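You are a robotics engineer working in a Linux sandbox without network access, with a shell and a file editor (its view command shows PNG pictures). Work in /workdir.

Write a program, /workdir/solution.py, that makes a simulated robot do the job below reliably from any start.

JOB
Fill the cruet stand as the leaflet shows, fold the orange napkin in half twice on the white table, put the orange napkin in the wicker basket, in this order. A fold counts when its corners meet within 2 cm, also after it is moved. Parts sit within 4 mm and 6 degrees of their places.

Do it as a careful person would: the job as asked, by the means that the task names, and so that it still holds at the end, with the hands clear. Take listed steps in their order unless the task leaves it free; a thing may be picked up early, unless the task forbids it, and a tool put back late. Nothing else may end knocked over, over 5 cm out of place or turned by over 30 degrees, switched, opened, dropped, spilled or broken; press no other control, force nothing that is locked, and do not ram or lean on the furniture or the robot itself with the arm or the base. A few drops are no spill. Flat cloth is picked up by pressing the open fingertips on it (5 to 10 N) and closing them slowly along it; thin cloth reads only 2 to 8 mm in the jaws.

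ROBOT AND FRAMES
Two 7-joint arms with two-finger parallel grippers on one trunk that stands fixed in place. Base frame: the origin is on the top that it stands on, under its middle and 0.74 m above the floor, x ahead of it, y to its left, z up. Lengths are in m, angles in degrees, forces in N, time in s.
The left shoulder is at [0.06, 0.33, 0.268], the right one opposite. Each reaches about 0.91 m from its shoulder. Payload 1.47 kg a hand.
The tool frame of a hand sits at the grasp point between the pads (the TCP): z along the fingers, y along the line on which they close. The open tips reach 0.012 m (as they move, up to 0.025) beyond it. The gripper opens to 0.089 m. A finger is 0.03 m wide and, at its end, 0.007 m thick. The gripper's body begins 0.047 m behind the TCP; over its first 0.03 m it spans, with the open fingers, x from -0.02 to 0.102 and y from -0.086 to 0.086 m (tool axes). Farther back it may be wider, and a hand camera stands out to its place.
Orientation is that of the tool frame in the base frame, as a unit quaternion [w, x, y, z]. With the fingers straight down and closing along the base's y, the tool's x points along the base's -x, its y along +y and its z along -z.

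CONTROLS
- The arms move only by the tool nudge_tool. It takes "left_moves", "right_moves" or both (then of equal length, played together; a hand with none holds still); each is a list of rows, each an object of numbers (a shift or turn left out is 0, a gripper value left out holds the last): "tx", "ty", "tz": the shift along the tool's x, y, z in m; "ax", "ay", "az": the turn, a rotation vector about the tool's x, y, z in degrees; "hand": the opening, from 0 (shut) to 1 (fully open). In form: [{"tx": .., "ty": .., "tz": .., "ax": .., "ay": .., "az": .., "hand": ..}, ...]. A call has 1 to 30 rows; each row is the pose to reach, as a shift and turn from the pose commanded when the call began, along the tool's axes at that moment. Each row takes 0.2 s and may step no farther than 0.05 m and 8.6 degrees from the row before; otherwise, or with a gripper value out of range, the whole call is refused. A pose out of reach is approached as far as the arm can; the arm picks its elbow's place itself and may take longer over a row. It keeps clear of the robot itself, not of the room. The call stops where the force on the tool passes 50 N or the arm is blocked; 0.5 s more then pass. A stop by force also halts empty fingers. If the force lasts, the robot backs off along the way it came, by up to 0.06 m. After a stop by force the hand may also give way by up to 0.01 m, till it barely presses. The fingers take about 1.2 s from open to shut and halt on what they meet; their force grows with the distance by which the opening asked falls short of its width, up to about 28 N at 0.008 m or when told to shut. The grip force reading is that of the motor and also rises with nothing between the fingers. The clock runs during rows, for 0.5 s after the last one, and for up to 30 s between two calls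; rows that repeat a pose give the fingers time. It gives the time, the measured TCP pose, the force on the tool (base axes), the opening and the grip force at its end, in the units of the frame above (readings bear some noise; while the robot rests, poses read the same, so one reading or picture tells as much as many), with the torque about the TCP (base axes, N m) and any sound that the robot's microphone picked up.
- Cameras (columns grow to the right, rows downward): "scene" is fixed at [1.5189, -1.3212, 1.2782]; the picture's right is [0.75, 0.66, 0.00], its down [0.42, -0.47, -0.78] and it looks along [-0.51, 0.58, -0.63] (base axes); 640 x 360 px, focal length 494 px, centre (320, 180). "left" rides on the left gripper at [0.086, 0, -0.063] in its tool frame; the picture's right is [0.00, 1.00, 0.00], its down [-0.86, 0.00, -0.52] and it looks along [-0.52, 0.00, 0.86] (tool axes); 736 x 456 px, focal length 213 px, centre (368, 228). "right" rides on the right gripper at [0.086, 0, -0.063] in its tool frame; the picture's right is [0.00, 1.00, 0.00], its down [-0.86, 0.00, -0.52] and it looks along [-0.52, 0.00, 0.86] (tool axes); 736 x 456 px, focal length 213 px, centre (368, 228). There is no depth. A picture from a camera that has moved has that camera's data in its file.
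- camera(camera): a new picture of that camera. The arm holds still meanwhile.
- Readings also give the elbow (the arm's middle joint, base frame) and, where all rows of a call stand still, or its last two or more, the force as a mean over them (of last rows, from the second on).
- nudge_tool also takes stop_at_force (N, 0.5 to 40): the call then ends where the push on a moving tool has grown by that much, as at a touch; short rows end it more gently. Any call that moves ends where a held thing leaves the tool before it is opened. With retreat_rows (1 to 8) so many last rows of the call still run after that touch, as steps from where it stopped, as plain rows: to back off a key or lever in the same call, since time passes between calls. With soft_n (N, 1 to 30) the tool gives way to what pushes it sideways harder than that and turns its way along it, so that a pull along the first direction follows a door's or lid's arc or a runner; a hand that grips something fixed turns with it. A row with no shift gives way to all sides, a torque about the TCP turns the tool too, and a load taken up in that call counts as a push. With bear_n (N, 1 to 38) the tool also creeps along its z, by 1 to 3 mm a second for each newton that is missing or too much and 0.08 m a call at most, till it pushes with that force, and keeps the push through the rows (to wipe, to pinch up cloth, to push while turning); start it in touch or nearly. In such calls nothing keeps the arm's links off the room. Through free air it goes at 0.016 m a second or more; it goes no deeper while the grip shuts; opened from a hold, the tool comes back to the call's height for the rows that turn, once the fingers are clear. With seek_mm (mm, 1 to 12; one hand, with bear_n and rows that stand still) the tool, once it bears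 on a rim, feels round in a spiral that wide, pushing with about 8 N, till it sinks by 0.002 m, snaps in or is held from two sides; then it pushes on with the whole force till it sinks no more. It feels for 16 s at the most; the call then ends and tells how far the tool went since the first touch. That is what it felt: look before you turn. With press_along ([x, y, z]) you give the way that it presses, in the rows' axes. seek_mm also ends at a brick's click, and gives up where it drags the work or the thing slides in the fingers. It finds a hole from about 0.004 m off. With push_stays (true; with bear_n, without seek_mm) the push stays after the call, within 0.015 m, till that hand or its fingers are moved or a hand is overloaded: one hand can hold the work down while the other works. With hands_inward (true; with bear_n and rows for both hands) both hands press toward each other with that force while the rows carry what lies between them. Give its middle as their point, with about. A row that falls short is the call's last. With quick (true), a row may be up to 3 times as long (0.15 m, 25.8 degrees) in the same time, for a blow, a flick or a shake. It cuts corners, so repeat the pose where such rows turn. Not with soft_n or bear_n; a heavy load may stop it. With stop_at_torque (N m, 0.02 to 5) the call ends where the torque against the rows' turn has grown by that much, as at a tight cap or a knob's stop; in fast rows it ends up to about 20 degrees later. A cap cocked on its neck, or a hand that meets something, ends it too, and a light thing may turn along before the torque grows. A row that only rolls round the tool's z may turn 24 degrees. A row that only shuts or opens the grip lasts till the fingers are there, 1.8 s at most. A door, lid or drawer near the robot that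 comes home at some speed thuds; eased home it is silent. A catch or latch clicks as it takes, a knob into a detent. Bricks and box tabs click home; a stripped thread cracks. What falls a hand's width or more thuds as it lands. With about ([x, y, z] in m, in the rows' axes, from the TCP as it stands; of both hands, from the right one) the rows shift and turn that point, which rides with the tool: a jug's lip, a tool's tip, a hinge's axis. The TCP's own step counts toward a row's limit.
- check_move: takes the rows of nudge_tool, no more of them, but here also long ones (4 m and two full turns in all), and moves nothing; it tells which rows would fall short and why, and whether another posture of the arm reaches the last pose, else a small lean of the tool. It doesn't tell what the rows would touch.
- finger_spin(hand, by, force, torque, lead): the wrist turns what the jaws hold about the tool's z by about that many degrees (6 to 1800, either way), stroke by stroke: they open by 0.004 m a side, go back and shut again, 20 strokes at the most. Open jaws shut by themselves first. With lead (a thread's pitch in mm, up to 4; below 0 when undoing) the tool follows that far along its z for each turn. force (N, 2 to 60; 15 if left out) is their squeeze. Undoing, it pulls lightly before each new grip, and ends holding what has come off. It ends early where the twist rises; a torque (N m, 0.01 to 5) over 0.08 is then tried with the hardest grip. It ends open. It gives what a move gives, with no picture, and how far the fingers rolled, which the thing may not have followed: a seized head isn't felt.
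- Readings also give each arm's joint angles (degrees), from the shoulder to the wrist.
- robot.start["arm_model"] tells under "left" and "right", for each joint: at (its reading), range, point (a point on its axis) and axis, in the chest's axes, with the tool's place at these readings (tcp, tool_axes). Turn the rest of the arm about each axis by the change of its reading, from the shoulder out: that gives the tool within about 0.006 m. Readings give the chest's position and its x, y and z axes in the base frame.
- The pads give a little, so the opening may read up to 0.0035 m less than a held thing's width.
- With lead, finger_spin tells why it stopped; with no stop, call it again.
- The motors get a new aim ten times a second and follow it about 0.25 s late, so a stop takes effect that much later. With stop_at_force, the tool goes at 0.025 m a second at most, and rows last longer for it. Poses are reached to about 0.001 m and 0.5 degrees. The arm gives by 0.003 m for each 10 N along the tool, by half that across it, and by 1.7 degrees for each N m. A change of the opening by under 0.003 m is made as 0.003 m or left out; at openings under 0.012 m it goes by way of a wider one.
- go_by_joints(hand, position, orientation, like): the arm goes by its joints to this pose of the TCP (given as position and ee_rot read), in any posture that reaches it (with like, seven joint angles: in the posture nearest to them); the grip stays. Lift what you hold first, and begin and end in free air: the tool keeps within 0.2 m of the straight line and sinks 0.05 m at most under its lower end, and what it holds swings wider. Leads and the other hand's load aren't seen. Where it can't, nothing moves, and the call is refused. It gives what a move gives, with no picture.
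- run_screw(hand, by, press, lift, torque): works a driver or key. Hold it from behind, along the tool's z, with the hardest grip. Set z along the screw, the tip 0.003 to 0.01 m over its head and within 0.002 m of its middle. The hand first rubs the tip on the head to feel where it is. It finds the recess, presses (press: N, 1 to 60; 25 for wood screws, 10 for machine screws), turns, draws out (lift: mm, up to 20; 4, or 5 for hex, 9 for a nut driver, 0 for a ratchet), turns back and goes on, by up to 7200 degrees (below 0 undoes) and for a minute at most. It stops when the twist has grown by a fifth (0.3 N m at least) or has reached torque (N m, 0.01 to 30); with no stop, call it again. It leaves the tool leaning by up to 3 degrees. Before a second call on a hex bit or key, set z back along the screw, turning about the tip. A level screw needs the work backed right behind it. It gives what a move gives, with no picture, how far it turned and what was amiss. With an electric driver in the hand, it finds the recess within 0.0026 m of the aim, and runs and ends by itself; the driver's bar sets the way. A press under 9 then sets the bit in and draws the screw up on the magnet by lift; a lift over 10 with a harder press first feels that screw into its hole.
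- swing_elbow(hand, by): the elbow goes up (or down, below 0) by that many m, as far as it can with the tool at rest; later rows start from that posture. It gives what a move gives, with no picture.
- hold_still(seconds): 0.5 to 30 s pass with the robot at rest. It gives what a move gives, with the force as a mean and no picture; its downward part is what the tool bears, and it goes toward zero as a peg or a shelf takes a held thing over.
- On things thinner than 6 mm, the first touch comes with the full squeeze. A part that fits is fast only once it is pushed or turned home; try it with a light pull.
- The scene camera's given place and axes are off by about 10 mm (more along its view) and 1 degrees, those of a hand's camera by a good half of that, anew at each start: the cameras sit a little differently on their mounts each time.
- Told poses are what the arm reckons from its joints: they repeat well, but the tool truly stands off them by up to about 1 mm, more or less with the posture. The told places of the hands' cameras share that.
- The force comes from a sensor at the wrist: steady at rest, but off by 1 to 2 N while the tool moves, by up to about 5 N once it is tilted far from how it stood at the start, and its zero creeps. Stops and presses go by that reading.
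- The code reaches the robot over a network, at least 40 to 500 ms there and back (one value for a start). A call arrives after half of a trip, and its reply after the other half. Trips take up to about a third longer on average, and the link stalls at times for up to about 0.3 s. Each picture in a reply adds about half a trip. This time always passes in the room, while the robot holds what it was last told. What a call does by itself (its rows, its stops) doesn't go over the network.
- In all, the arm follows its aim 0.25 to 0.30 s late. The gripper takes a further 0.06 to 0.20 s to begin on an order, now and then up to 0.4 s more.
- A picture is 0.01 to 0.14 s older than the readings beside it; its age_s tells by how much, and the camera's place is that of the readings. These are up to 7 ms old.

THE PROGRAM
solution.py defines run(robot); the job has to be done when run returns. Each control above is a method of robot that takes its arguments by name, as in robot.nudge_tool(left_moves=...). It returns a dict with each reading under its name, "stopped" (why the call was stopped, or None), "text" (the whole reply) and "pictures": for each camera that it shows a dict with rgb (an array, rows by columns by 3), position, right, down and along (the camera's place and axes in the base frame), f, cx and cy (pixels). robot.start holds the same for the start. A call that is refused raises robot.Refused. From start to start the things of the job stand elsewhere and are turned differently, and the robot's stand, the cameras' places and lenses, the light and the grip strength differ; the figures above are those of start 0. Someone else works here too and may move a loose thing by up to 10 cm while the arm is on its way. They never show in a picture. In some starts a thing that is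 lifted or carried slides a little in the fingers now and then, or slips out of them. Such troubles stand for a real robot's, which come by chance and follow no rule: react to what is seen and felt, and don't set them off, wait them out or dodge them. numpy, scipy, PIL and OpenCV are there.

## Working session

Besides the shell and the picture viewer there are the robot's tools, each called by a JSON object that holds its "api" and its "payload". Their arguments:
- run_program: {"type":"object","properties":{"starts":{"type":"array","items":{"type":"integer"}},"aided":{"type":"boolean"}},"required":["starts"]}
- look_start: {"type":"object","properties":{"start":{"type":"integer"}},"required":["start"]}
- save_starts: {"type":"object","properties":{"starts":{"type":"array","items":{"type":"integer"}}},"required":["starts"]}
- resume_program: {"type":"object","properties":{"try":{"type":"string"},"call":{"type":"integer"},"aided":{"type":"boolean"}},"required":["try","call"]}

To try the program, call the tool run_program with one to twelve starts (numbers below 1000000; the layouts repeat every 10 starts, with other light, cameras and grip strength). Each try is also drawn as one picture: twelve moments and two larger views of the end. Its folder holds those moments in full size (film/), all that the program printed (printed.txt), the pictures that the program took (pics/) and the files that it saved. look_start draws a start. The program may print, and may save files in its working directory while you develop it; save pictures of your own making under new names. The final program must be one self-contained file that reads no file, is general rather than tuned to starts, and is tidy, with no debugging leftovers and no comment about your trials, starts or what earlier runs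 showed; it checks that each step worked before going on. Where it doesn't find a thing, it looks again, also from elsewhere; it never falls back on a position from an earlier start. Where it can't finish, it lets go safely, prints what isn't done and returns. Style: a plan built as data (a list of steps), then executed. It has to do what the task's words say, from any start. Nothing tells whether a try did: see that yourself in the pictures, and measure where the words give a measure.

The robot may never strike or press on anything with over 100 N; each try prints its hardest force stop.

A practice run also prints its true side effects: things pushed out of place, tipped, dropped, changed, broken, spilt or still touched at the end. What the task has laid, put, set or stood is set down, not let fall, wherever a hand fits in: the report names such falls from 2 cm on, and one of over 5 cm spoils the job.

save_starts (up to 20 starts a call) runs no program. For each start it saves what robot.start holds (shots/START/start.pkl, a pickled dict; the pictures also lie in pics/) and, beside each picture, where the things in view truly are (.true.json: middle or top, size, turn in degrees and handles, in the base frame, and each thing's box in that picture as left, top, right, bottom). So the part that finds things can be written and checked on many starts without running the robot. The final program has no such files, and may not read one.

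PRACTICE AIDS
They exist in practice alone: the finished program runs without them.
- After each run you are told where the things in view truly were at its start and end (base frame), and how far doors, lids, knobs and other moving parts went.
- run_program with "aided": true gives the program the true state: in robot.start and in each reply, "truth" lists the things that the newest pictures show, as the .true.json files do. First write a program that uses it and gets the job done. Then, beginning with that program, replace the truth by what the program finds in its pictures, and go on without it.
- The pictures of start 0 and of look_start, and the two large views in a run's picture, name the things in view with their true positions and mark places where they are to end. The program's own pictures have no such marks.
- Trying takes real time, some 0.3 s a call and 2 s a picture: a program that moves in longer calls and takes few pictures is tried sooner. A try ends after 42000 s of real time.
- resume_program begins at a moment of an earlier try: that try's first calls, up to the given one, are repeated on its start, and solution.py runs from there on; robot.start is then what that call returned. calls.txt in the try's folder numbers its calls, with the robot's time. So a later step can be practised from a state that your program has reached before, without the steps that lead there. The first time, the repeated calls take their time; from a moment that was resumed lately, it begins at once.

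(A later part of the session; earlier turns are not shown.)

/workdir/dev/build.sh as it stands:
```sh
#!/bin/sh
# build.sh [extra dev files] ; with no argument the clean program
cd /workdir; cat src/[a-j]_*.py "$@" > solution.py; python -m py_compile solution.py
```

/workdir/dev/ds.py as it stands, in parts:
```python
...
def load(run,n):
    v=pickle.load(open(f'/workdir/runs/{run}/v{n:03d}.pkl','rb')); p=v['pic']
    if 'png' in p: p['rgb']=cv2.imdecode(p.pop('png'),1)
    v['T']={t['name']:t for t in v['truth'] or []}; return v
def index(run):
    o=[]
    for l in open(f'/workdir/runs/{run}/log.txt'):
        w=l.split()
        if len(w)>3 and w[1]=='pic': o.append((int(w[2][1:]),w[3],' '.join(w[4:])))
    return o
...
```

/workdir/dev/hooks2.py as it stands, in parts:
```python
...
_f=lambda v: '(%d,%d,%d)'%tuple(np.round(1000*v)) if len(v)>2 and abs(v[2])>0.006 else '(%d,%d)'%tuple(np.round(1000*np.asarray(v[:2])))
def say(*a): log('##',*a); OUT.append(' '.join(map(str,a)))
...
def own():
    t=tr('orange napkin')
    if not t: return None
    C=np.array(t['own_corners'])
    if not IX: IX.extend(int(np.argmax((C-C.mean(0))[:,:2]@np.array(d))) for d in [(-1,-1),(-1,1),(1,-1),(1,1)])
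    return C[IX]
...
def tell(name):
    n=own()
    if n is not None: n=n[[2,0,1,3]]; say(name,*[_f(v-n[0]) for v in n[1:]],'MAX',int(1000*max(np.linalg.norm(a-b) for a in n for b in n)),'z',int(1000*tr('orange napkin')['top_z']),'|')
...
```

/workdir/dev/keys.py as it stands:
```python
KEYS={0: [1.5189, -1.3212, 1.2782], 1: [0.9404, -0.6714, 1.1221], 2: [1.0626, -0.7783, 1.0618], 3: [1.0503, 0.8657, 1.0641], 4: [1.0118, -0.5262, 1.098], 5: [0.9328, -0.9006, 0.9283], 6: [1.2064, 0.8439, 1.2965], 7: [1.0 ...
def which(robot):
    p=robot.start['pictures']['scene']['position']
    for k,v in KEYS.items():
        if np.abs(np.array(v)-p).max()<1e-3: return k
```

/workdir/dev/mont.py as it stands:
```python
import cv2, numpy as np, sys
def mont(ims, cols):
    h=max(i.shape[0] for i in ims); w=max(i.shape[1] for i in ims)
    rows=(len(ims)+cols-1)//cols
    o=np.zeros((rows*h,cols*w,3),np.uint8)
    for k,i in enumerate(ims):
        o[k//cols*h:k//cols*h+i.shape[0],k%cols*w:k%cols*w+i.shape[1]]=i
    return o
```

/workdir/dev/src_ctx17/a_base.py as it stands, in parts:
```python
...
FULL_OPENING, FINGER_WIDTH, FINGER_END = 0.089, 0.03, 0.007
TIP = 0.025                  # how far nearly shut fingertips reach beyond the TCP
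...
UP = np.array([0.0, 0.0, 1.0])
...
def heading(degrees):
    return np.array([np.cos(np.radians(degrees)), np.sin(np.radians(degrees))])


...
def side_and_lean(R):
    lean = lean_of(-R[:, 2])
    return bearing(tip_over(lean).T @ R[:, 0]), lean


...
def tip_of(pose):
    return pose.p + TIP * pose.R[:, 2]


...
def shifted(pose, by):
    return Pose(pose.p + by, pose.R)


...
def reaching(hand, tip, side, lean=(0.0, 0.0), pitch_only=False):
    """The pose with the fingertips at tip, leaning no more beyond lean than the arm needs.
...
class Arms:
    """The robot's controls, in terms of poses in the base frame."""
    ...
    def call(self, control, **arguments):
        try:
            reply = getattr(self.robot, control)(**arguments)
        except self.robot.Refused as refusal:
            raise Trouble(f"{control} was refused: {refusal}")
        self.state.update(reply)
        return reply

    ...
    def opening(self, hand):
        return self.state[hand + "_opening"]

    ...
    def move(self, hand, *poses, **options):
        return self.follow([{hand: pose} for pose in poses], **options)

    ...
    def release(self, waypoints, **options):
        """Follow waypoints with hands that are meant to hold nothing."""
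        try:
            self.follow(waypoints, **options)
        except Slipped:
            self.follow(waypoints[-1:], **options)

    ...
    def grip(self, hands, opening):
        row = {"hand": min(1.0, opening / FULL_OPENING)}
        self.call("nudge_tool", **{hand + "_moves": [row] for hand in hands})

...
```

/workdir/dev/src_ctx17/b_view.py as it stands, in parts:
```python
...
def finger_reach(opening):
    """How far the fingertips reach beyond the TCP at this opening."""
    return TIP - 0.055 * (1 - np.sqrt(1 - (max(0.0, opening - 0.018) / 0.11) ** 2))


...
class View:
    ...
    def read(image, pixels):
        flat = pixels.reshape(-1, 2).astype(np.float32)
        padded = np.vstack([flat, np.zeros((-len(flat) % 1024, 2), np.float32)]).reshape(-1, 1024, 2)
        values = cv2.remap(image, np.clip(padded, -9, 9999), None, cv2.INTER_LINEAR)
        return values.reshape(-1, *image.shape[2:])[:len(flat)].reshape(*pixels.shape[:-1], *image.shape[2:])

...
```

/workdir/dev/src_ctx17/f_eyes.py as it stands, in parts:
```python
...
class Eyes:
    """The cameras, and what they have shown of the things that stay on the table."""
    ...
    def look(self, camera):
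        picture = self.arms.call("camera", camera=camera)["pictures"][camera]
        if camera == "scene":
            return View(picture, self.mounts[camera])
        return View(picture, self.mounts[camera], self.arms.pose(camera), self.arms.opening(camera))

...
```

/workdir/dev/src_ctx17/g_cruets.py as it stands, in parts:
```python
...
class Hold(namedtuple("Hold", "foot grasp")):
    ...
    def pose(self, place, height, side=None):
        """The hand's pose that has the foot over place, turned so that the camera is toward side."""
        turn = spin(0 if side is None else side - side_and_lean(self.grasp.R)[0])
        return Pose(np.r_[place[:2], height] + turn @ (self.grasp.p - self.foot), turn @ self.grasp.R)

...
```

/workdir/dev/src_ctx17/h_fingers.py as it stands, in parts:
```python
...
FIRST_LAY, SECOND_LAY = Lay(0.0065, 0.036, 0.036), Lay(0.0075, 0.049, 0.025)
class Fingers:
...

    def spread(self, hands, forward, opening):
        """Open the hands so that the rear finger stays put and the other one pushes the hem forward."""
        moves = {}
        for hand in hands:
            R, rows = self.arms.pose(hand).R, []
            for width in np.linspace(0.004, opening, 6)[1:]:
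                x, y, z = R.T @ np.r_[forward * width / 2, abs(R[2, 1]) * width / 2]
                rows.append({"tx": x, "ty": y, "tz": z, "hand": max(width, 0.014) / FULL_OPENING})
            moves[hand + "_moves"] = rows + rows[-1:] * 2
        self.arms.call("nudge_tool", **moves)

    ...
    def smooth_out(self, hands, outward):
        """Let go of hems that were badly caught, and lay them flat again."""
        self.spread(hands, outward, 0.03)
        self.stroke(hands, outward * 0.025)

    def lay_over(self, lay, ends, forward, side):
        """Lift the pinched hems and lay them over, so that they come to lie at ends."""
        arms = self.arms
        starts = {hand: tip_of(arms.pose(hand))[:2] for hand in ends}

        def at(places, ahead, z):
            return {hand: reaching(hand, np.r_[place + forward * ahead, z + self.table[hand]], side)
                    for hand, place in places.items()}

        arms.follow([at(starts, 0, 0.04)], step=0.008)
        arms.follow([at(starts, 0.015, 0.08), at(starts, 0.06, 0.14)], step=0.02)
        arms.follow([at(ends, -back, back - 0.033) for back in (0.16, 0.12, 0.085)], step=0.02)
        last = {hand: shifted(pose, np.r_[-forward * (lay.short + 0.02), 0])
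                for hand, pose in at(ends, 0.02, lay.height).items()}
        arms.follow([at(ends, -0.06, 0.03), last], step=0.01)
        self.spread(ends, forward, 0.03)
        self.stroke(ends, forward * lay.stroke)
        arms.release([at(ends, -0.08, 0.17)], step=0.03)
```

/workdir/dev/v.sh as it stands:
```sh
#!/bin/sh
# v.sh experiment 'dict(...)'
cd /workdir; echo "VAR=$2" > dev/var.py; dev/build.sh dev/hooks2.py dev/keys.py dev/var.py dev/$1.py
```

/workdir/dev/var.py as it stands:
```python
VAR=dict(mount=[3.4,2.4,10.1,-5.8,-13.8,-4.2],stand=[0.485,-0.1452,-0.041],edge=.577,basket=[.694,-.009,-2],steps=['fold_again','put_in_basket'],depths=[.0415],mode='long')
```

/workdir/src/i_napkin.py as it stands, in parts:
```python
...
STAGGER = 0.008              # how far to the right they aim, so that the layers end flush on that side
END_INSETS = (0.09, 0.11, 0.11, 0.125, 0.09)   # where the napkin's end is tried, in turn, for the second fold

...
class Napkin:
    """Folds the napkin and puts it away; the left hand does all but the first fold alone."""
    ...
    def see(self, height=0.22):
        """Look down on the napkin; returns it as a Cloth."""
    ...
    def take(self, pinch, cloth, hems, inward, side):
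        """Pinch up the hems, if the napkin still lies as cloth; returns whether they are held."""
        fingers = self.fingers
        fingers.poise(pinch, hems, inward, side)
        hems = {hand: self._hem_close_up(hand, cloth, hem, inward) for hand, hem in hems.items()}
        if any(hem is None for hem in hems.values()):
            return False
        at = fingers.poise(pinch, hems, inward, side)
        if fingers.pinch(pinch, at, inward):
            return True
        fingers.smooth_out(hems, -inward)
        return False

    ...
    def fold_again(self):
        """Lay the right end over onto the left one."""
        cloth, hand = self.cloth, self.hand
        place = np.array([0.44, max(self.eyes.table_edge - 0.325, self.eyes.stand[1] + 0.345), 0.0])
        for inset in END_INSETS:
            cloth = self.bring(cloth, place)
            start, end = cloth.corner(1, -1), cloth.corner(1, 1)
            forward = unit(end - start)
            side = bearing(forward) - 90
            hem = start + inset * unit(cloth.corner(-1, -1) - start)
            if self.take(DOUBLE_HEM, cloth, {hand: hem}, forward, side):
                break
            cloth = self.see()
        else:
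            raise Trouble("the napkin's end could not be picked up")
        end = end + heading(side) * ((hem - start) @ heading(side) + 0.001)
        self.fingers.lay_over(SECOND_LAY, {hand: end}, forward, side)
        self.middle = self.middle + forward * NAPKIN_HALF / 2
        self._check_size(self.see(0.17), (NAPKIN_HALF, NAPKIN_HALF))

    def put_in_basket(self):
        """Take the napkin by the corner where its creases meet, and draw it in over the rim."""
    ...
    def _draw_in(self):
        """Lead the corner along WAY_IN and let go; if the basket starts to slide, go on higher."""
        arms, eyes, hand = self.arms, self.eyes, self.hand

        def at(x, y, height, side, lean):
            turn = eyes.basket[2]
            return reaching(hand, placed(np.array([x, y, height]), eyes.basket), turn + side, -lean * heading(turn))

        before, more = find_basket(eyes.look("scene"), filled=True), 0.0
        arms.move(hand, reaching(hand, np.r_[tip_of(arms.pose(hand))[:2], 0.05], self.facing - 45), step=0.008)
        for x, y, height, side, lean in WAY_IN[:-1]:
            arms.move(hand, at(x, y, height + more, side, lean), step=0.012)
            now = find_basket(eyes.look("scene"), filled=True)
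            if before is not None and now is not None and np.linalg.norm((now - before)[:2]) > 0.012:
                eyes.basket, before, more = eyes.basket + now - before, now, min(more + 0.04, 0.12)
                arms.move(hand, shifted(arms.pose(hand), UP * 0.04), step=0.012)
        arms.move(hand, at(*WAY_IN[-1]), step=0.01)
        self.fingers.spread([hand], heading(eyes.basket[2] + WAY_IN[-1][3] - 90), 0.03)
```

```bash
cd /workdir; grep -n -m14 "pinch\|## see\|## o" runs/060_start107/log.txt | cut -c1-170 | grep -v _level
```

```text
5:## see [0.439 0.249] -0.2 [0.178 0.356] ['(-167,2)', '(-164,17)', '(1,2)', '(-1,0)'] edge 0.577 own [[0.517, 0.075, 0.009], [0.525, 0.409, 0.002], [0.517, 0.069, 0.001]
11:9 399.9 fold_again/take/pinch   L1 [0.4285, 0.0912, 0.0564] F[-0.5, -0.2, -0.2] M[0.07, -0.07, -0.01] o0.0488 g0.1 J[7.9, 12.9, 25.1, 134.1, -11.6, 35.5, 41.0]  
12:10 401.4 fold_again/take/pinch   L4 [0.4289, 0.0919, 0.0321] F[-0.2, -0.2, -0.1] M[0.05, -0.03, 0.0] o0.0488 g0.1 J[9.0, 16.6, 23.4, 134.3, -14.9, 31.9, 43.3]  
14:12 406.4 fold_again/take/pinch  {'bear_n': 6} L12 [0.4306, 0.1137, 0.0259] F[-0.7, -1.6, 5.6] M[0.09, -0.02, -0.01] o0.0121 g24.9 J[8.5, 16.1, 21.6, 136.3, -16.9, 30.7
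15:13 408.4 fold_again/take/pinch   L6 [0.4293, 0.1159, 0.0289] F[-0.2, -0.3, 0.0] M[0.06, -0.03, 0.0] o0.0121 g25.2 J[8.2, 15.4, 21.8, 136.5, -16.3, 31.3, 42.4]  
16:## o 12.1 BAD
22:## see [0.439 0.237] 1.2 [0.176 0.356] ['(-154,4)', '(-165,13)', '(2,0)', '(0,0)'] edge 0.577 own [[0.516, 0.06, 0.005], [0.522, 0.399, 0.002], [0.513, 0.057, 0.001], 
33:## see [0.439 0.252] 0.2 [0.178 0.357] ['(-161,10)', '(-165,16)', '(0,-1)', '(-1,0)'] edge 0.577 own [[0.515, 0.075, 0.006], [0.525, 0.412, 0.003], [0.513, 0.071, 0.00
38:33 438.9 fold_again/take/pinch   L1 [0.406, 0.0959, 0.0574] F[-0.4, -0.4, -0.2] M[0.09, -0.05, 0.0] o0.0488 g0.0 J[9.3, 9.1, 24.7, 138.7, -8.7, 34.2, 39.3]  
39:34 440.4 fold_again/take/pinch   L4 [0.4057, 0.097, 0.0323] F[0.1, -0.4, 0.1] M[0.07, 0.01, 0.0] o0.0488 g0.0 J[10.3, 13.2, 23.0, 139.2, -12.5, 30.0, 42.1]  
41:36 445.4 fold_again/take/pinch  {'bear_n': 6} L12 [0.4081, 0.1188, 0.0259] F[-0.6, -2.0, 6.3] M[0.11, 0.01, 0.0] o0.0115 g23.8 J[9.9, 12.8, 21.0, 140.8, -15.0, 29.1, 4
42:37 447.4 fold_again/take/pinch   L6 [0.4064, 0.1206, 0.0298] F[-0.1, -0.7, -0.1] M[0.11, -0.02, -0.01] o0.0112 g22.4 J[9.7, 11.9, 21.4, 141.1, -14.2, 29.8, 41.5]  
```

```bash
cd /workdir; cat > dev/e47.py <<'EOF'

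def run(robot):
    arms=Arms(robot); eyes=Eyes(arms); eyes.mounts['left'][:]=np.array(VAR['mount'])/1000; eyes.table_edge=VAR['edge']; eyes.stand=np.array(VAR['stand'])
    N=Napkin(arms,eyes); eyes.look('left'); eyes.look('scene'); IX.extend([3,2,0,1]); eyes.basket=np.array(VAR['basket'])
    n=own(); say(arms.opening('left'),n.round(3).tolist())
    side=side_and_lean(arms.pose('left').R)[0]; forward=heading(side+90); tip=tip_of(arms.pose('left'))[:2]
    end=n[3,:2]+heading(side)*((tip-n[3,:2])@heading(side)+.001)
    N.fingers.lay_over(SECOND_LAY,{'left':end},forward,side); N.middle=end-forward*.085; N.see(.17); tell('F2')
    try: N.put_in_basket()
    except Trouble as e: say(e)
    print(*OUT)
EOF
dev/v.sh e47 "$(cat dev/b107))"
```

```text
(no output)
```

{"api": "resume_program", "payload": {"try": "060_start107", "call": 227, "aided": true}}

```text
start 107: the program ran to its end; ended at 434 s after 16 calls; force stops 0; side effects: none; picture: runs/082_start107/film.png
truly, at the start (base frame, m): cruet stand middle [0.485, -0.145, 0.082], turned 90.0 degrees; table oil bottle middle [0.654, -0.334, 0.068], turned 94.0 degrees; green sauce bottle middle [0.744, -0.328, 0.068], turned 94.0 degrees; table vinegar bottle middle [0.565, -0.341, 0.068], turned 94.0 degrees; table salt shaker middle [0.625, -0.412, 0.037], turned 94.0 degrees; table pepper shaker middle [0.764, -0.402, 0.037], turned 94.0 degrees; table paprika shaker middle [0.555, -0.416, 0.037], turned 94.0 degrees; toothpick holder middle [0.694, -0.407, 0.037], turned 94.0 degrees; orange napkin middle [0.653, 0.349, 0.0], its own corners [[0.836, 0.179, 0.001], [0.821, 0.522, 0.001], [0.479, 0.513, 0.001], [0.494, 0.17, 0.001]], 100% lying open; white table top [0.39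, -0.025, 0.0], turned 90.0 degrees; wicker basket inside top [0.694, -0.009, 0.004], turned 88.0 degrees; cruet leaflet middle [0.227, -0.361, 0.133], turned 92.0 degrees
truly, at the end (base frame, m): cruet stand middle [0.485, -0.144, 0.082], turned 90.0 degrees; table oil bottle middle [0.46, -0.216, 0.078], turned 95.0 degrees; green sauce bottle middle [0.461, -0.145, 0.078], turned 95.0 degrees; table vinegar bottle middle [0.461, -0.072, 0.078], turned 95.0 degrees; table salt shaker middle [0.527, -0.229, 0.047], turned 101.0 degrees; table pepper shaker middle [0.526, -0.173, 0.047], turned 99.0 degrees; table paprika shaker middle [0.527, -0.117, 0.047], turned 103.0 degrees; toothpick holder middle [0.528, -0.061, 0.047], turned 102.0 degrees; orange napkin middle [0.446, 0.304, 0.007], its own corners [[0.532, 0.233, 0.005], [0.519, 0.409, 0.001], [0.525, 0.408, 0.003], [0.442, 0.326, 0.022]], 31% lying open; white table top [0.39, -0.025, 0.0], turned 90.0 degrees; wicker basket inside top [0.694, -0.009, 0.004], turned 88.0 degrees; brown cruet tray middle [0.657, -0.367, 0.006], turned 94.0 degrees; cruet leaflet middle [0.227, -0.361, 0.133], turned 92.0 degrees; burger press plunger middle [0.49, 0.72, 0.302], slid to -0.0 (shut 0.0, open 0.085)
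truly, parts that move: burger press plunger slides from 0 (shut) to 85 (open) mm: -0 at the start, -0 to -0 on the way, -0 at the end; salad spinner basket turns from 0 (shut) to 360 (open) degrees: -0 at the start, -0 to -0 on the way, -0 at the end
0.0121 [[0.498, 0.077, 0.024], [0.524, 0.407, 0.002], [0.5, 0.068, 0.001], [0.518, 0.409, 0.001]] F2 (-90,93,17) (-7,175) (-13,176) MAX 176 z 44 | BASKET (-90,93,17) (-7,175) (-13,176) MAX 176 z 44 | the folded napkin measures 18 by 25 cm
```

```bash
cd /workdir; cat > dev/e48.py <<'EOF'
_take=Napkin.take; DEP=list(VAR['depths']); END_INSETS=VAR.get('insets',END_INSETS)
def take(s,p,*a):
    n=own(); say('R',_f(n[0]-n[2]))
    return _take(s,p._replace(depth=DEP.pop(0)) if DEP else p,*a)
Napkin.take=take
def run(robot):
    arms=Arms(robot); eyes=Eyes(arms); eyes.mounts['left'][:]=np.array(VAR['mount'])/1000; eyes.table_edge=VAR['edge']; eyes.stand=np.array(VAR['stand'])
    N=Napkin(arms,eyes); eyes.look('left'); eyes.look('scene'); IX.extend([3,2,0,1]); eyes.basket=np.array(VAR['basket'])
    side=side_and_lean(arms.pose('left').R)[0]
    N.fingers.smooth_out(['left'],-heading(side+90)); N.middle=np.array([.44,.245]); N.cloth=N.see()
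    try:
        for s in VAR.get('steps',['fold_again']): getattr(N,s)()
    except Trouble as e: say(e)
    print(*OUT)
EOF
dev/v.sh e48 "$(cat dev/b107),depths=[.049,.051,.047,.053,.045],insets=(.09,.09,.11,.11,.09),steps=['fold_again','put_in_basket'])"
```

```text
(no output)
```

{"api": "resume_program", "payload": {"try": "060_start107", "call": 227, "aided": true}}

```text
start 107: the program ran to its end; ended at 559 s after 89 calls; force stops 0; side effects: none; picture: runs/083_start107/film.png
truly, at the start (base frame, m): cruet stand middle [0.485, -0.145, 0.082], turned 90.0 degrees; table oil bottle middle [0.654, -0.334, 0.068], turned 94.0 degrees; green sauce bottle middle [0.744, -0.328, 0.068], turned 94.0 degrees; table vinegar bottle middle [0.565, -0.341, 0.068], turned 94.0 degrees; table salt shaker middle [0.625, -0.412, 0.037], turned 94.0 degrees; table pepper shaker middle [0.764, -0.402, 0.037], turned 94.0 degrees; table paprika shaker middle [0.555, -0.416, 0.037], turned 94.0 degrees; toothpick holder middle [0.694, -0.407, 0.037], turned 94.0 degrees; orange napkin middle [0.653, 0.349, 0.0], its own corners [[0.836, 0.179, 0.001], [0.821, 0.522, 0.001], [0.479, 0.513, 0.001], [0.494, 0.17, 0.001]], 100% lying open; white table top [0.39, -0.025, 0.0], turned 90.0 degrees; wicker basket inside top [0.694, -0.009, 0.004], turned 88.0 degrees; cruet leaflet middle [0.227, -0.361, 0.133], turned 92.0 degrees
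truly, at the end (base frame, m): cruet stand middle [0.485, -0.144, 0.082], turned 90.0 degrees; table oil bottle middle [0.46, -0.216, 0.078], turned 95.0 degrees; green sauce bottle middle [0.461, -0.145, 0.078], turned 95.0 degrees; table vinegar bottle middle [0.461, -0.072, 0.078], turned 95.0 degrees; table salt shaker middle [0.527, -0.229, 0.047], turned 101.0 degrees; table pepper shaker middle [0.526, -0.173, 0.047], turned 99.0 degrees; table paprika shaker middle [0.527, -0.117, 0.047], turned 103.0 degrees; toothpick holder middle [0.528, -0.061, 0.047], turned 102.0 degrees; orange napkin middle [0.433, 0.243, 0.003], its own corners [[0.476, 0.066, 0.001], [0.519, 0.404, 0.001], [0.525, 0.402, 0.003], [0.497, 0.065, 0.001]], 50% lying open; white table top [0.39, -0.025, 0.0], turned 90.0 degrees; wicker basket inside top [0.694, -0.009, 0.004], turned 88.0 degrees; brown cruet tray middle [0.657, -0.367, 0.006], turned 94.0 degrees; cruet leaflet middle [0.227, -0.361, 0.133], turned 92.0 degrees
R (2,4) o 12.8 BAD R (0,1) o 2.9 BAD R (8,-2) o 2.9 BAD R (13,2) o 3.2 BAD R (17,3) o 2.9 BAD F2 (21,-1) (49,336) (43,338) MAX 340 z 23 | the napkin's end could not be picked up
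```

```bash
cd /workdir/dev; python - <<'EOF'
from ds import *
run='083_start107'; ix=[0]+[n for n,c,t in index(run) if 'close' in t]
R=[load(run,n)['pic']['rgb'][20:340,170:530,::-1] for n in ix]
while len(R)%3: R.append(R[-1]*0)
cv2.imwrite('/tmp/a.png',np.vstack([np.hstack(R[i:i+3]) for i in range(0,len(R),3)]))
EOF
grep "pinch" ../runs/083_start107/log.txt | cut -d' ' -f1,3- | sed 's/fold_again.take.//; s/J\[.*//; s/{.*}//' | grep -v "L1 \[" | head -12
```

```text
23 take/pinch   L4 [0.4248, 0.1027, 0.0302] F[-0.4, -0.8, -0.1] M[0.14, -0.04, -0.01] o0.0569 g0.1 
24 take/pinch/_level   L6 [0.4261, 0.1017, 0.0219] F[-2.6, 0.7, 9.0] M[0.2, 0.09, -0.03] o0.0576 g1.6 
25 take/pinch   L14 [0.4279, 0.1288, 0.0259] F[0.0, -1.7, 5.7] M[0.07, 0.0, -0.01] o0.0131 g21.4 
26 take/pinch   L6 [0.4259, 0.1305, 0.028] F[0.1, -0.6, -0.2] M[0.09, 0.01, -0.01] o0.0128 g19.5 
37 take/pinch   L4 [0.4213, 0.1093, 0.0297] F[-0.2, -0.7, -0.1] M[0.12, -0.05, -0.01] o0.0589 g0.1 
38 take/pinch/_level   L6 [0.4224, 0.1086, 0.0218] F[-1.7, 0.1, 6.9] M[0.18, 0.08, -0.02] o0.0592 g1.0 
39 take/pinch   L14 [0.4241, 0.1362, 0.0257] F[0.2, -2.0, 6.1] M[0.1, 0.03, 0.0] o0.0049 g4.1 
40 take/pinch   L6 [0.4229, 0.1372, 0.029] F[0.2, -0.8, 0.4] M[0.13, 0.0, -0.01] o0.0029 g27.8 
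51 take/pinch   L4 [0.3998, 0.1105, 0.0314] F[-0.5, -0.6, 0.1] M[0.1, -0.09, -0.01] o0.0547 g0.1 
52 take/pinch/_level   L6 [0.4003, 0.1099, 0.0226] F[-1.6, -0.4, 7.6] M[0.21, 0.07, 0.01] o0.0553 g1.5 
53 take/pinch/_level   L4 [0.4002, 0.11, 0.0227] F[-1.0, -1.1, 5.1] M[0.2, 0.03, 0.0] o0.0547 g0.8 
54 take/pinch/_level   L4 [0.4001, 0.1097, 0.0228] F[-1.4, -0.6, 5.6] M[0.05, 0.07, -0.03] o0.0547 g1.1 
```

View /tmp/a.png

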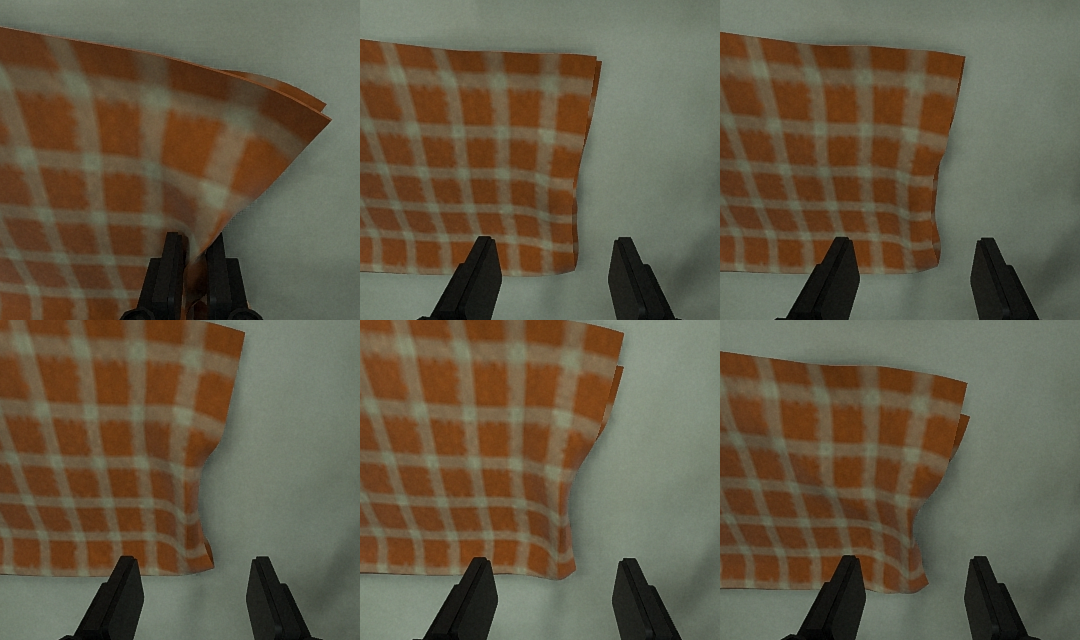

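```bash
cd /workdir; python - <<'EOF'
s=open('src/h_fingers.py').read()
a=s.index("    def spread(self"); b=s.index("    def lay_over")
s=s[:a]+'''    def spread(self, hands, forward, opening, **options):
        """Open the hands so that the rear finger stays put and the other one pushes the hem forward."""
        moves = {}
        for hand in hands:
            R, rows = self.arms.pose(hand).R, []
            for width in np.linspace(0.004, opening, round(opening / 0.006) + 1)[1:]:
                x, y, z = R.T @ np.r_[forward * width / 2, 0 if options else abs(R[2, 1]) * width / 2]
                rows.append({"tx": x, "ty": y, "tz": z + TIP - finger_reach(width),
                             "hand": max(width, 0.014) / FULL_OPENING})
            moves[hand + "_moves"] = rows + rows[-1:] * 2
        self.arms.call("nudge_tool", **moves, **options)

    def stroke(self, hands, way):
        """Brush the standing hems over along way, then lift off."""
        poses = {hand: self.arms.pose(hand) for hand in hands}
        self.arms.release([{hand: shifted(pose, np.r_[way * share, z]) for hand, pose in poses.items()}
                           for share, z in ((0, 0.005), (0.55, 0.005), (1, 0), (1, 0.03))], step=0.008)

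    def smooth_out(self, hems, inward, side):
        """Let go of hems that were badly caught; then one finger pins the cloth and the other wipes it flat."""
        arms = self.arms

        def at(height):
            return {hand: reaching(hand, np.r_[hem + inward * 0.06, height], side, 1.5 * inward, True)
                    for hand, hem in hems.items()}

        self.spread(hems, -inward, 0.03)
        arms.release([{hand: shifted(arms.pose(hand), UP * 0.03) for hand in hems}, at(0.04)], step=0.01)
        arms.grip(hems, 0.004)
        arms.release([at(0.004)], step=0.01)
        arms.call("nudge_tool", **{hand + "_moves": [{}] * 5 for hand in hems}, bear_n=4)
        self.spread(hems, -inward, 0.08, bear_n=4)
        arms.release([{hand: shifted(arms.pose(hand), UP * 0.03) for hand in hems}], step=0.01)

'''+s[b:]
open('src/h_fingers.py','w').write(s)
s=open('src/i_napkin.py').read()
s=s.replace("fingers.smooth_out(hems, -inward)","fingers.smooth_out(hems, inward, side)")
open('src/i_napkin.py','w').write(s)
s=open('dev/e48.py').read()
s=s.replace("N.fingers.smooth_out(['left'],-heading(side+90));","N.fingers.smooth_out({'left':np.array([.429,.072])},heading(side+90),side);")
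open('dev/e48.py','w').write(s)
EOF
dev/v.sh e48 "$(cat dev/b107),depths=[],insets=(.09,.09,.11),steps=['fold_again'])"
```

```text
(no output)
```

{"api": "resume_program", "payload": {"try": "060_start107", "call": 227, "aided": true}}

```text
start 107: the program ran to its end; ended at 497 s after 50 calls; force stops 0; side effects: none; picture: runs/084_start107/film.png
truly, at the start (base frame, m): cruet stand middle [0.485, -0.145, 0.082], turned 90.0 degrees; table oil bottle middle [0.654, -0.334, 0.068], turned 94.0 degrees; green sauce bottle middle [0.744, -0.328, 0.068], turned 94.0 degrees; table vinegar bottle middle [0.565, -0.341, 0.068], turned 94.0 degrees; table salt shaker middle [0.625, -0.412, 0.037], turned 94.0 degrees; table pepper shaker middle [0.764, -0.402, 0.037], turned 94.0 degrees; table paprika shaker middle [0.555, -0.416, 0.037], turned 94.0 degrees; toothpick holder middle [0.694, -0.407, 0.037], turned 94.0 degrees; orange napkin middle [0.653, 0.349, 0.0], its own corners [[0.836, 0.179, 0.001], [0.821, 0.522, 0.001], [0.479, 0.513, 0.001], [0.494, 0.17, 0.001]], 100% lying open; white table top [0.39, -0.025, 0.0], turned 90.0 degrees; wicker basket inside top [0.694, -0.009, 0.004], turned 88.0 degrees; cruet leaflet middle [0.227, -0.361, 0.133], turned 92.0 degrees
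truly, at the end (base frame, m): cruet stand middle [0.485, -0.144, 0.082], turned 90.0 degrees; table oil bottle middle [0.46, -0.216, 0.078], turned 95.0 degrees; green sauce bottle middle [0.461, -0.145, 0.078], turned 95.0 degrees; table vinegar bottle middle [0.461, -0.072, 0.078], turned 95.0 degrees; table salt shaker middle [0.527, -0.229, 0.047], turned 101.0 degrees; table pepper shaker middle [0.526, -0.173, 0.047], turned 99.0 degrees; table paprika shaker middle [0.527, -0.117, 0.047], turned 103.0 degrees; toothpick holder middle [0.528, -0.061, 0.047], turned 102.0 degrees; orange napkin middle [0.44, 0.324, 0.005], its own corners [[0.517, 0.4, 0.004], [0.519, 0.406, 0.001], [0.525, 0.405, 0.002], [0.518, 0.405, 0.003]], 27% lying open; white table top [0.39, -0.025, 0.0], turned 90.0 degrees; wicker basket inside top [0.694, -0.009, 0.004], turned 88.0 degrees; brown cruet tray middle [0.657, -0.367, 0.006], turned 94.0 degrees; cruet leaflet middle [0.227, -0.361, 0.133], turned 92.0 degrees; burger press plunger middle [0.49, 0.72, 0.302], slid to -0.0 (shut 0.0, open 0.085)
truly, parts that move: burger press plunger slides from 0 (shut) to 85 (open) mm: -0 at the start, -0 to -0 on the way, -0 at the end; salad spinner basket turns from 0 (shut) to 360 (open) degrees: -0 at the start, -0 to -0 on the way, -0 at the end
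R (1,4) o 10.8 BAD R (2,4) o 4.9  F2 (1,5) (8,5) (2,6) MAX 9 z 35 |
```

```bash
cd /workdir/dev; python - <<'EOF'
from ds import *
R=[]
for run in ('081_start107','084_start107'):
    ix=[n for n,c,t in index(run) if 'close' in t and 'fold' in t]
    R+=[load(run,n)['pic']['rgb'][20:340,170:530,::-1] for n in ix]
cv2.imwrite('/tmp/a.png',np.hstack(R[:4]))
EOF
for r in 081 084; do grep "pinch\|smooth" ../runs/${r}_start107/log.txt | grep -v "put_in\|pic" | cut -d' ' -f1,3- | sed 's/fold_again.take.//; s/J\[.*//; s/{.*}//' | grep "_level\|L1[0-9] \[" ; done
```

```text
11 take/pinch/pinch/_level   L6 [0.4292, 0.0925, 0.0231] F[-2.0, 0.1, 6.8] M[0.05, -0.03, -0.04] o0.05 g0.6 
12 take/pinch/pinch   L13 [0.4304, 0.1158, 0.0257] F[-0.3, -1.6, 5.5] M[0.1, -0.05, -0.01] o0.0043 g28.1 
8 smooth_out/spread   L15 [0.4301, 0.0918, 0.0175] F[-0.5, 0.6, 3.0] M[0.18, -0.03, 0.01] o0.0808 g0.9 
19 take/pinch/_level   L6 [0.4293, 0.0933, 0.0228] F[-1.5, 0.3, 7.0] M[0.24, 0.0, 0.0] o0.0524 g1.6 
20 take/pinch/_level   L4 [0.4293, 0.0933, 0.0229] F[-1.9, 0.5, 7.0] M[0.14, 0.0, -0.01] o0.0524 g1.1 
21 take/pinch   L13 [0.4308, 0.1184, 0.0258] F[0.3, -1.6, 5.7] M[0.15, 0.01, -0.01] o0.0112 g26.7 
28 take/smooth_out/spread   L15 [0.428, 0.0975, 0.0175] F[-0.4, 0.8, 4.0] M[0.26, -0.02, 0.0] o0.0808 g2.1 
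39 take/pinch/_level   L6 [0.4296, 0.0963, 0.0228] F[-2.0, 0.3, 8.5] M[0.18, 0.07, 0.01] o0.0524 g1.3 
40 take/pinch   L13 [0.4309, 0.121, 0.0259] F[-1.1, -1.9, 5.8] M[0.16, -0.02, -0.01] o0.0068 g12.2 
```

View /tmp/a.png

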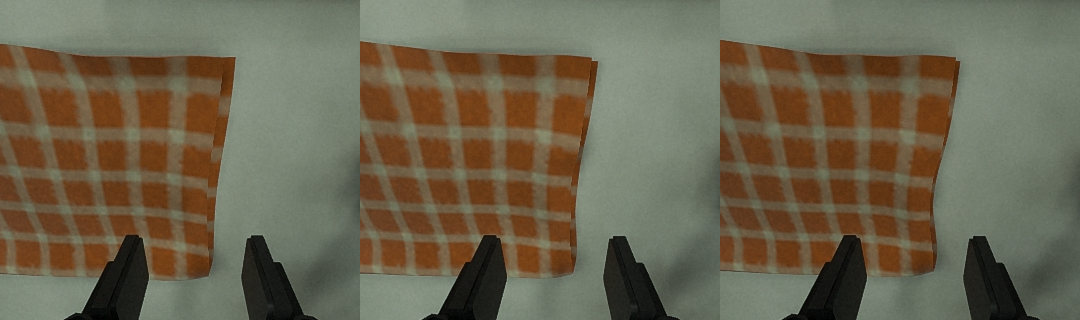

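```bash
cd /workdir; dev/v.sh e48 "$(cat dev/b107),depths=[],insets=(.11,.09,.11,.125),steps=['fold_again','put_in_basket'])"
```

```text
(no output)
```

{"api": "resume_program", "payload": {"try": "060_start107", "call": 227, "aided": true}}

```text
start 107: the program ran to its end; ended at 573 s after 101 calls; force stops 0; side effects: none; picture: runs/085_start107/film.png
truly, at the start (base frame, m): cruet stand middle [0.485, -0.145, 0.082], turned 90.0 degrees; table oil bottle middle [0.654, -0.334, 0.068], turned 94.0 degrees; green sauce bottle middle [0.744, -0.328, 0.068], turned 94.0 degrees; table vinegar bottle middle [0.565, -0.341, 0.068], turned 94.0 degrees; table salt shaker middle [0.625, -0.412, 0.037], turned 94.0 degrees; table pepper shaker middle [0.764, -0.402, 0.037], turned 94.0 degrees; table paprika shaker middle [0.555, -0.416, 0.037], turned 94.0 degrees; toothpick holder middle [0.694, -0.407, 0.037], turned 94.0 degrees; orange napkin middle [0.653, 0.349, 0.0], its own corners [[0.836, 0.179, 0.001], [0.821, 0.522, 0.001], [0.479, 0.513, 0.001], [0.494, 0.17, 0.001]], 100% lying open; white table top [0.39, -0.025, 0.0], turned 90.0 degrees; wicker basket inside top [0.694, -0.009, 0.004], turned 88.0 degrees; cruet leaflet middle [0.227, -0.361, 0.133], turned 92.0 degrees
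truly, at the end (base frame, m): cruet stand middle [0.485, -0.144, 0.082], turned 90.0 degrees; table oil bottle middle [0.46, -0.216, 0.078], turned 95.0 degrees; green sauce bottle middle [0.461, -0.145, 0.078], turned 95.0 degrees; table vinegar bottle middle [0.461, -0.072, 0.078], turned 95.0 degrees; table salt shaker middle [0.527, -0.229, 0.047], turned 101.0 degrees; table pepper shaker middle [0.526, -0.173, 0.047], turned 99.0 degrees; table paprika shaker middle [0.527, -0.117, 0.047], turned 103.0 degrees; toothpick holder middle [0.528, -0.061, 0.047], turned 102.0 degrees; orange napkin middle [0.681, -0.01, 0.009], its own corners [[0.733, 0.086, 0.007], [0.737, 0.089, 0.005], [0.739, 0.091, 0.006], [0.731, 0.092, 0.006]], 26% lying open; white table top [0.39, -0.025, 0.0], turned 90.0 degrees; wicker basket inside top [0.694, -0.009, 0.004], turned 88.0 degrees; wicker basket middle [0.694, -0.009, 0.019], turned 88.0 degrees; brown cruet tray middle [0.657, -0.367, 0.006], turned 94.0 degrees; cruet leaflet middle [0.227, -0.361, 0.133], turned 92.0 degrees
truly, parts that move: burger press plunger slides from 0 (shut) to 85 (open) mm: -0 at the start, -0 to -0 on the way, -0 at the end; salad spinner basket turns from 0 (shut) to 360 (open) degrees: -0 at the start, -0 to -0 on the way, -0 at the end
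R (1,4) o 11.2 BAD R (-4,2) o 3.6  F2 (-1,4) (1,-2) (-5,0) MAX 6 z 28 | R (-3,2) o 7.9  BASKET (-2,6) (6,5) (4,3) MAX 8 z 36 |
```

```bash
cd /workdir; sed -i 's/^END_INSETS = (0.09, 0.11, 0.11, 0.125, 0.09)   #/END_INSETS = (0.09, 0.09, 0.11, 0.09, 0.11)   #/' src/i_napkin.py; cat > dev/e49.py <<'EOF'
_d=Napkin._draw_in; W0=WAY_IN
WAYS=[((0,.2,.056,-5,0),(0,.175,.018,-5,0)), tuple((x,y,.03 if y>.09 else z,s,l) for x,y,z,s,l in W0)]
def _draw_in(s):
    global WAY_IN
    WAY_IN=WAYS.pop(0) if WAYS else W0; _d(s); say('drawn',s.eyes.basket.round(3))
Napkin._draw_in=_draw_in
EOF
echo "VAR=$(cat dev/b101),steps=['put_in_basket'],facing=45)" > dev/var.py; dev/build.sh dev/hooks2.py dev/keys.py dev/var.py dev/e37.py dev/e49.py
```

```text
(no output)
```

{"api": "resume_program", "payload": {"try": "057_start101", "call": 262, "aided": true}}

```text
start 101: the program ran to its end; ended at 583 s after 83 calls; force stops 0; side effects: none; picture: runs/086_start101/film.png
truly, at the start (base frame, m): cruet stand middle [0.485, -0.045, 0.082], turned 90.0 degrees; table oil bottle middle [0.684, -0.261, 0.068], turned 88.0 degrees; green sauce bottle middle [0.774, -0.265, 0.068], turned 88.0 degrees; table vinegar bottle middle [0.594, -0.257, 0.068], turned 88.0 degrees; table salt shaker middle [0.646, -0.334, 0.037], turned 88.0 degrees; table pepper shaker middle [0.786, -0.34, 0.037], turned 88.0 degrees; table paprika shaker middle [0.576, -0.331, 0.037], turned 88.0 degrees; toothpick holder middle [0.716, -0.337, 0.037], turned 88.0 degrees; orange napkin middle [0.612, 0.437, 0.0], its own corners [[0.8, 0.272, 0.001], [0.774, 0.615, 0.001], [0.433, 0.595, 0.001], [0.459, 0.253, 0.001]], 100% lying open; white table top [0.39, 0.075, 0.0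], turned 90.0 degrees; wicker basket inside top [0.693, 0.088, 0.004], turned 91.0 degrees; cruet leaflet middle [0.27, -0.297, 0.133], turned 90.0 degrees
truly, at the end (base frame, m): cruet stand middle [0.486, -0.045, 0.082], turned 90.0 degrees; table oil bottle middle [0.462, -0.116, 0.078], turned 81.0 degrees; green sauce bottle middle [0.461, -0.044, 0.078], turned 82.0 degrees; table vinegar bottle middle [0.462, 0.028, 0.078], turned 80.0 degrees; table salt shaker middle [0.527, -0.128, 0.047], turned 88.0 degrees; table pepper shaker middle [0.528, -0.073, 0.047], turned 81.0 degrees; table paprika shaker middle [0.527, -0.017, 0.047], turned 83.0 degrees; toothpick holder middle [0.528, 0.039, 0.047], turned 89.0 degrees; orange napkin middle [0.694, 0.021, 0.012], its own corners [[0.773, 0.084, 0.007], [0.758, 0.099, 0.005], [0.768, 0.096, 0.006], [0.766, 0.094, 0.007]], 21% lying open; white table top [0.39, 0.075, 0.0], turned 90.0 degrees; wicker basket inside top [0.696, 0.056, 0.004], turned 91.0 degrees; wicker basket middle [0.696, 0.056, 0.019], turned 91.0 degrees; cruet leaflet middle [0.27, -0.297, 0.133], turned 90.0 degrees; brown cruet tray middle [0.682, -0.294, 0.006], turned 88.0 degrees
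o 9.9  drawn [0.691 0.09  0.759] o 2.9  drawn [0.694 0.058 2.035] BASKET (-7,10) (-5,12) (-15,15) MAX 21 z 46 |
```

```bash
cd /workdir; python - <<'EOF'
s=open('src/i_napkin.py').read()
s=s.replace('''                eyes.basket, before, more = eyes.basket + now - before, now, min(more + 0.04, 0.12)
                arms.move(hand, shifted(arms.pose(hand), UP * 0.04), step=0.012)
''','''                eyes.basket, before, more = eyes.basket + now - before, now, 0.035
                arms.move(hand, shifted(arms.pose(hand), UP * more), step=0.012)
            else:
                more = max(0.0, more - 0.015)
''')
s=s.replace("        end = end + heading(side) * ((hem - start) @ heading(side) + 0.001)\n","        end = end + heading(side) * ((hem - start) @ heading(side))\n")
open('src/i_napkin.py','w').write(s)
EOF
dev/build.sh dev/hooks2.py; cd dev; timeout 500 python mock30.py 3 2>&1 | tail -3 | cut -c1-300
```

```text
    found = finder(view)
  File "/workdir/solution.py", line 1546, in <lambda>
    eyes.basket = eyes.search(self.hand, lambda view:  {'calibrate/nudge_tool J7left': -172, 'calibrate/park/glide/nudge_tool J7left': -166}
```

```bash
cd /workdir/dev; cat mock30.py | head -50 | cut -c1-220
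```

```text
import sys; sys.path.insert(0,'/workdir/dev')
from mock import *
import collide, io, contextlib, importlib, time
os.makedirs('/tmp/mock',exist_ok=True); os.chdir('/tmp/mock')
import solution as S
class M(Mock):
    def __init__(s,k):
        super().__init__(k); s.T={t['name']:t for t in s.start['truth']}; s.T['cruet stand']['centre'][1]+=float(os.environ.get('DY',0)); s.W=collide.world(s.T); s.near={}; s.calls=s.pics=0; s.st['time_s']=0
        ty=s.T['white table']['top'][1]; s.W['leaflet']=collide.cKDTree(collide.box((-.1,.1),(-.21,.21),(0,.265))*[0,1,1]+[0.25,ty-.35,0])
    def nudge_tool(s,left_moves=None,right_moves=None,**kw):
        st0=dict(s.st); n=len(left_moves or right_moves); tag=S.TAG(); s.calls+=1
        for i in sorted(set(list(range(1,n,3))+[n])):
            s.st=dict(st0); r=super().nudge_tool(left_moves and left_moves[:i],right_moves and right_moves[:i],**kw)
            for h in ('left','right'):
                if abs(s.st[h+'_joint angles'][6])>165: s.near[tag+' J7'+h]=int(s.st[h+'_joint angles'][6])
                P=S.Pose(np.array(s.st[h+'_position']),Rot.from_quat(np.roll(s.st[h+'_ee_rot'],-1)).as_matrix())
                if (left_moves if h=='left' else right_moves):
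                    S.LEAST_RISE-=3
                    if not S.within_reach(h,P,23): s.near[tag+' reach'+h]=P.p.round(2).tolist()
                    S.LEAST_RISE+=3
            for name,d in collide.gaps(s.st,s.W).items():
                if d<0.012 and not ('put_in_stand' in tag and name[1:]=='-stand'): key=tag+' '+name; s.near[key]=min(s.near.get(key,99),int(d*1000))
        if '_pick' in tag and (right_moves or left_moves)[-1].get('hand')==0: s.st[('right' if right_moves else 'left')+'_opening']=sys._getframe(4).f_locals.get('kind',None).grasp_width if 'kind' in sys._getframe(4).f_l
        if 'pinch' in tag and (left_moves or [{}])[-1].get('hand')==0: s.st['left_opening']=s.st['right_opening']=0.004
        return dict(s.st)
    def camera(s,camera): s.pics+=1; return {'pictures':{camera:{'rgb':np.zeros((2,2,3),np.uint8)}}}
def patch(m):
    T=m.T; st=np.r_[T['cruet stand']['centre'][:2],T['cruet stand']['yaw']-90]; B=T['wicker basket inside']
    N={'p':np.r_[T['orange napkin']['centre'][:2],0],'h':np.array([.1715,.1715])}
    S.View=lambda *a: S.namedtuple('V','hide_cruet')(lambda *a:0); S.spot_stand=S.fit_stand=S.fit_mount=lambda *a: st; S.fit_lines=lambda *a,**k:(st,1); S.find_basket=lambda v: np.r_[B['top'][:2],B['yaw']-90]
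    S.find_cruet=lambda v,c,centre,reach,floor:(np.r_[centre[:2] if reach<.2 else next(t for n,t in T.items() if c.name in n)['centre'][:2],floor],.3)
    S.spot_napkin=lambda v:N['p'][:2]; S.find_table_edge=lambda v:T['white table']['top'][1]+.595
    def rim(v,near,basket=None):
        t=np.linspace(-1,1,150); e=t*0+1; P=np.vstack([np.c_[t,e],np.c_[t,-e],np.c_[e,t],np.c_[-e,t]])*N['h']@S.spin(N['p'][2])[:2,:2].T+(near if basket is None else N['p'][:2]); return P,np.ones(len(P),bool)
    S.Cruets._hide_known=lambda *a,**k:0; S.bare_spot=lambda v,near,e:near
    S.napkin_rim=rim; S.Napkin._hem_close_up=lambda s,h,c,hem,i:hem
    def slide(s,h,pl): O[0](s,h,pl); N['p']=N['p']+pl[-1]-pl[0]; m.near.setdefault('slides',[]).append(N['p'].round(3).tolist())
    def lay(s,L,ends,f,*a,**k): O[1](s,L,ends,f,*a,**k); N['p'][:2]+=f*.085; N['h']=np.array([.088,.1715 if len(ends)==2 else .088])
    S.Fingers.slide,S.Fingers.lay_over=slide,lay
O=S.Fingers.slide,S.Fingers.lay_over
for k in [int(a) for a in sys.argv[1:]] or range(10):
    m=M(k); patch(m); o=io.StringIO(); S.OUT.clear(); t0=time.time()
    with contextlib.redirect_stdout(o): S.run(m)
    print(k,m.calls,m.pics,int(m.st['time_s']),'%.0fs'%(time.time()-t0),o.getvalue().strip()[:700].replace('The stand is filled, and the napkin lies folded in the basket.\n','OK '),m.near)
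```

```bash
cd /workdir/dev; sed -i 's/S.find_basket=lambda v:/S.find_basket=lambda v,filled=0:/' mock30.py; (timeout 550 python mock30.py 2 8 3 > /tmp/m1.txt 2>&1 &  timeout 550 python mock30.py 9 4 0 > /tmp/m2.txt 2>&1; wait); cat /tmp/m1.txt /tmp/m2.txt | sed "s/'slides': \[\[[^}]*\]\]//; s/'calibrate[^,]*,//g" | cut -c1-420
```

```text
2 206 61 382 3s OK o 4.0 4.0  o 4.0  o 4.0 {, 'put_in_basket/_draw_in/spread/nudge_tool l-basket': 8}
8 217 63 396 3s OK peppe setdown o 4.0 4.0  o 4.0  o 4.0 {, 'put_in_basket/_draw_in/spread/nudge_tool l-basket': 8}
3 206 61 388 4s OK o 4.0 4.0  o 4.0  o 4.0 {  , 'fold_once/lay/lay_over/stroke/nudge_tool r-basket': 8, 'fold_once/_clear_right_hand/rise/nudge_tool reachright': [0.46, 0.26, 0.23], 'put_in_basket/_draw_in/spread/nudge_tool l-basket': 7, 'put_in_basket/see_basket/look_down/rise/nudge_tool l-basket': 8}
9 217 63 399 3s OK peppe setdown o 4.0 4.0  o 4.0  o 4.0 {, 'put_in_basket/_draw_in/spread/nudge_tool l-basket': 7}
4 205 61 376 4s OK o 4.0 4.0  o 4.0  o 4.0 { , 'fold_once/lay/lay_over/stroke/nudge_tool r-basket': 6, 'fold_once/_clear_right_hand/rise/nudge_tool reachright': [0.45, 0.23, 0.22], 'put_in_basket/_draw_in/spread/nudge_tool l-basket': 7, 'put_in_basket/see_basket/look_down/rise/nudge_tool l-basket': 8}
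0 206 61 382 3s OK o 4.0 4.0  o 4.0  o 4.0 {, 'put_in_basket/_draw_in/spread/nudge_tool l-basket': 7, 'put_in_basket/see_basket/look_down/rise/nudge_tool l-basket': 7}
```

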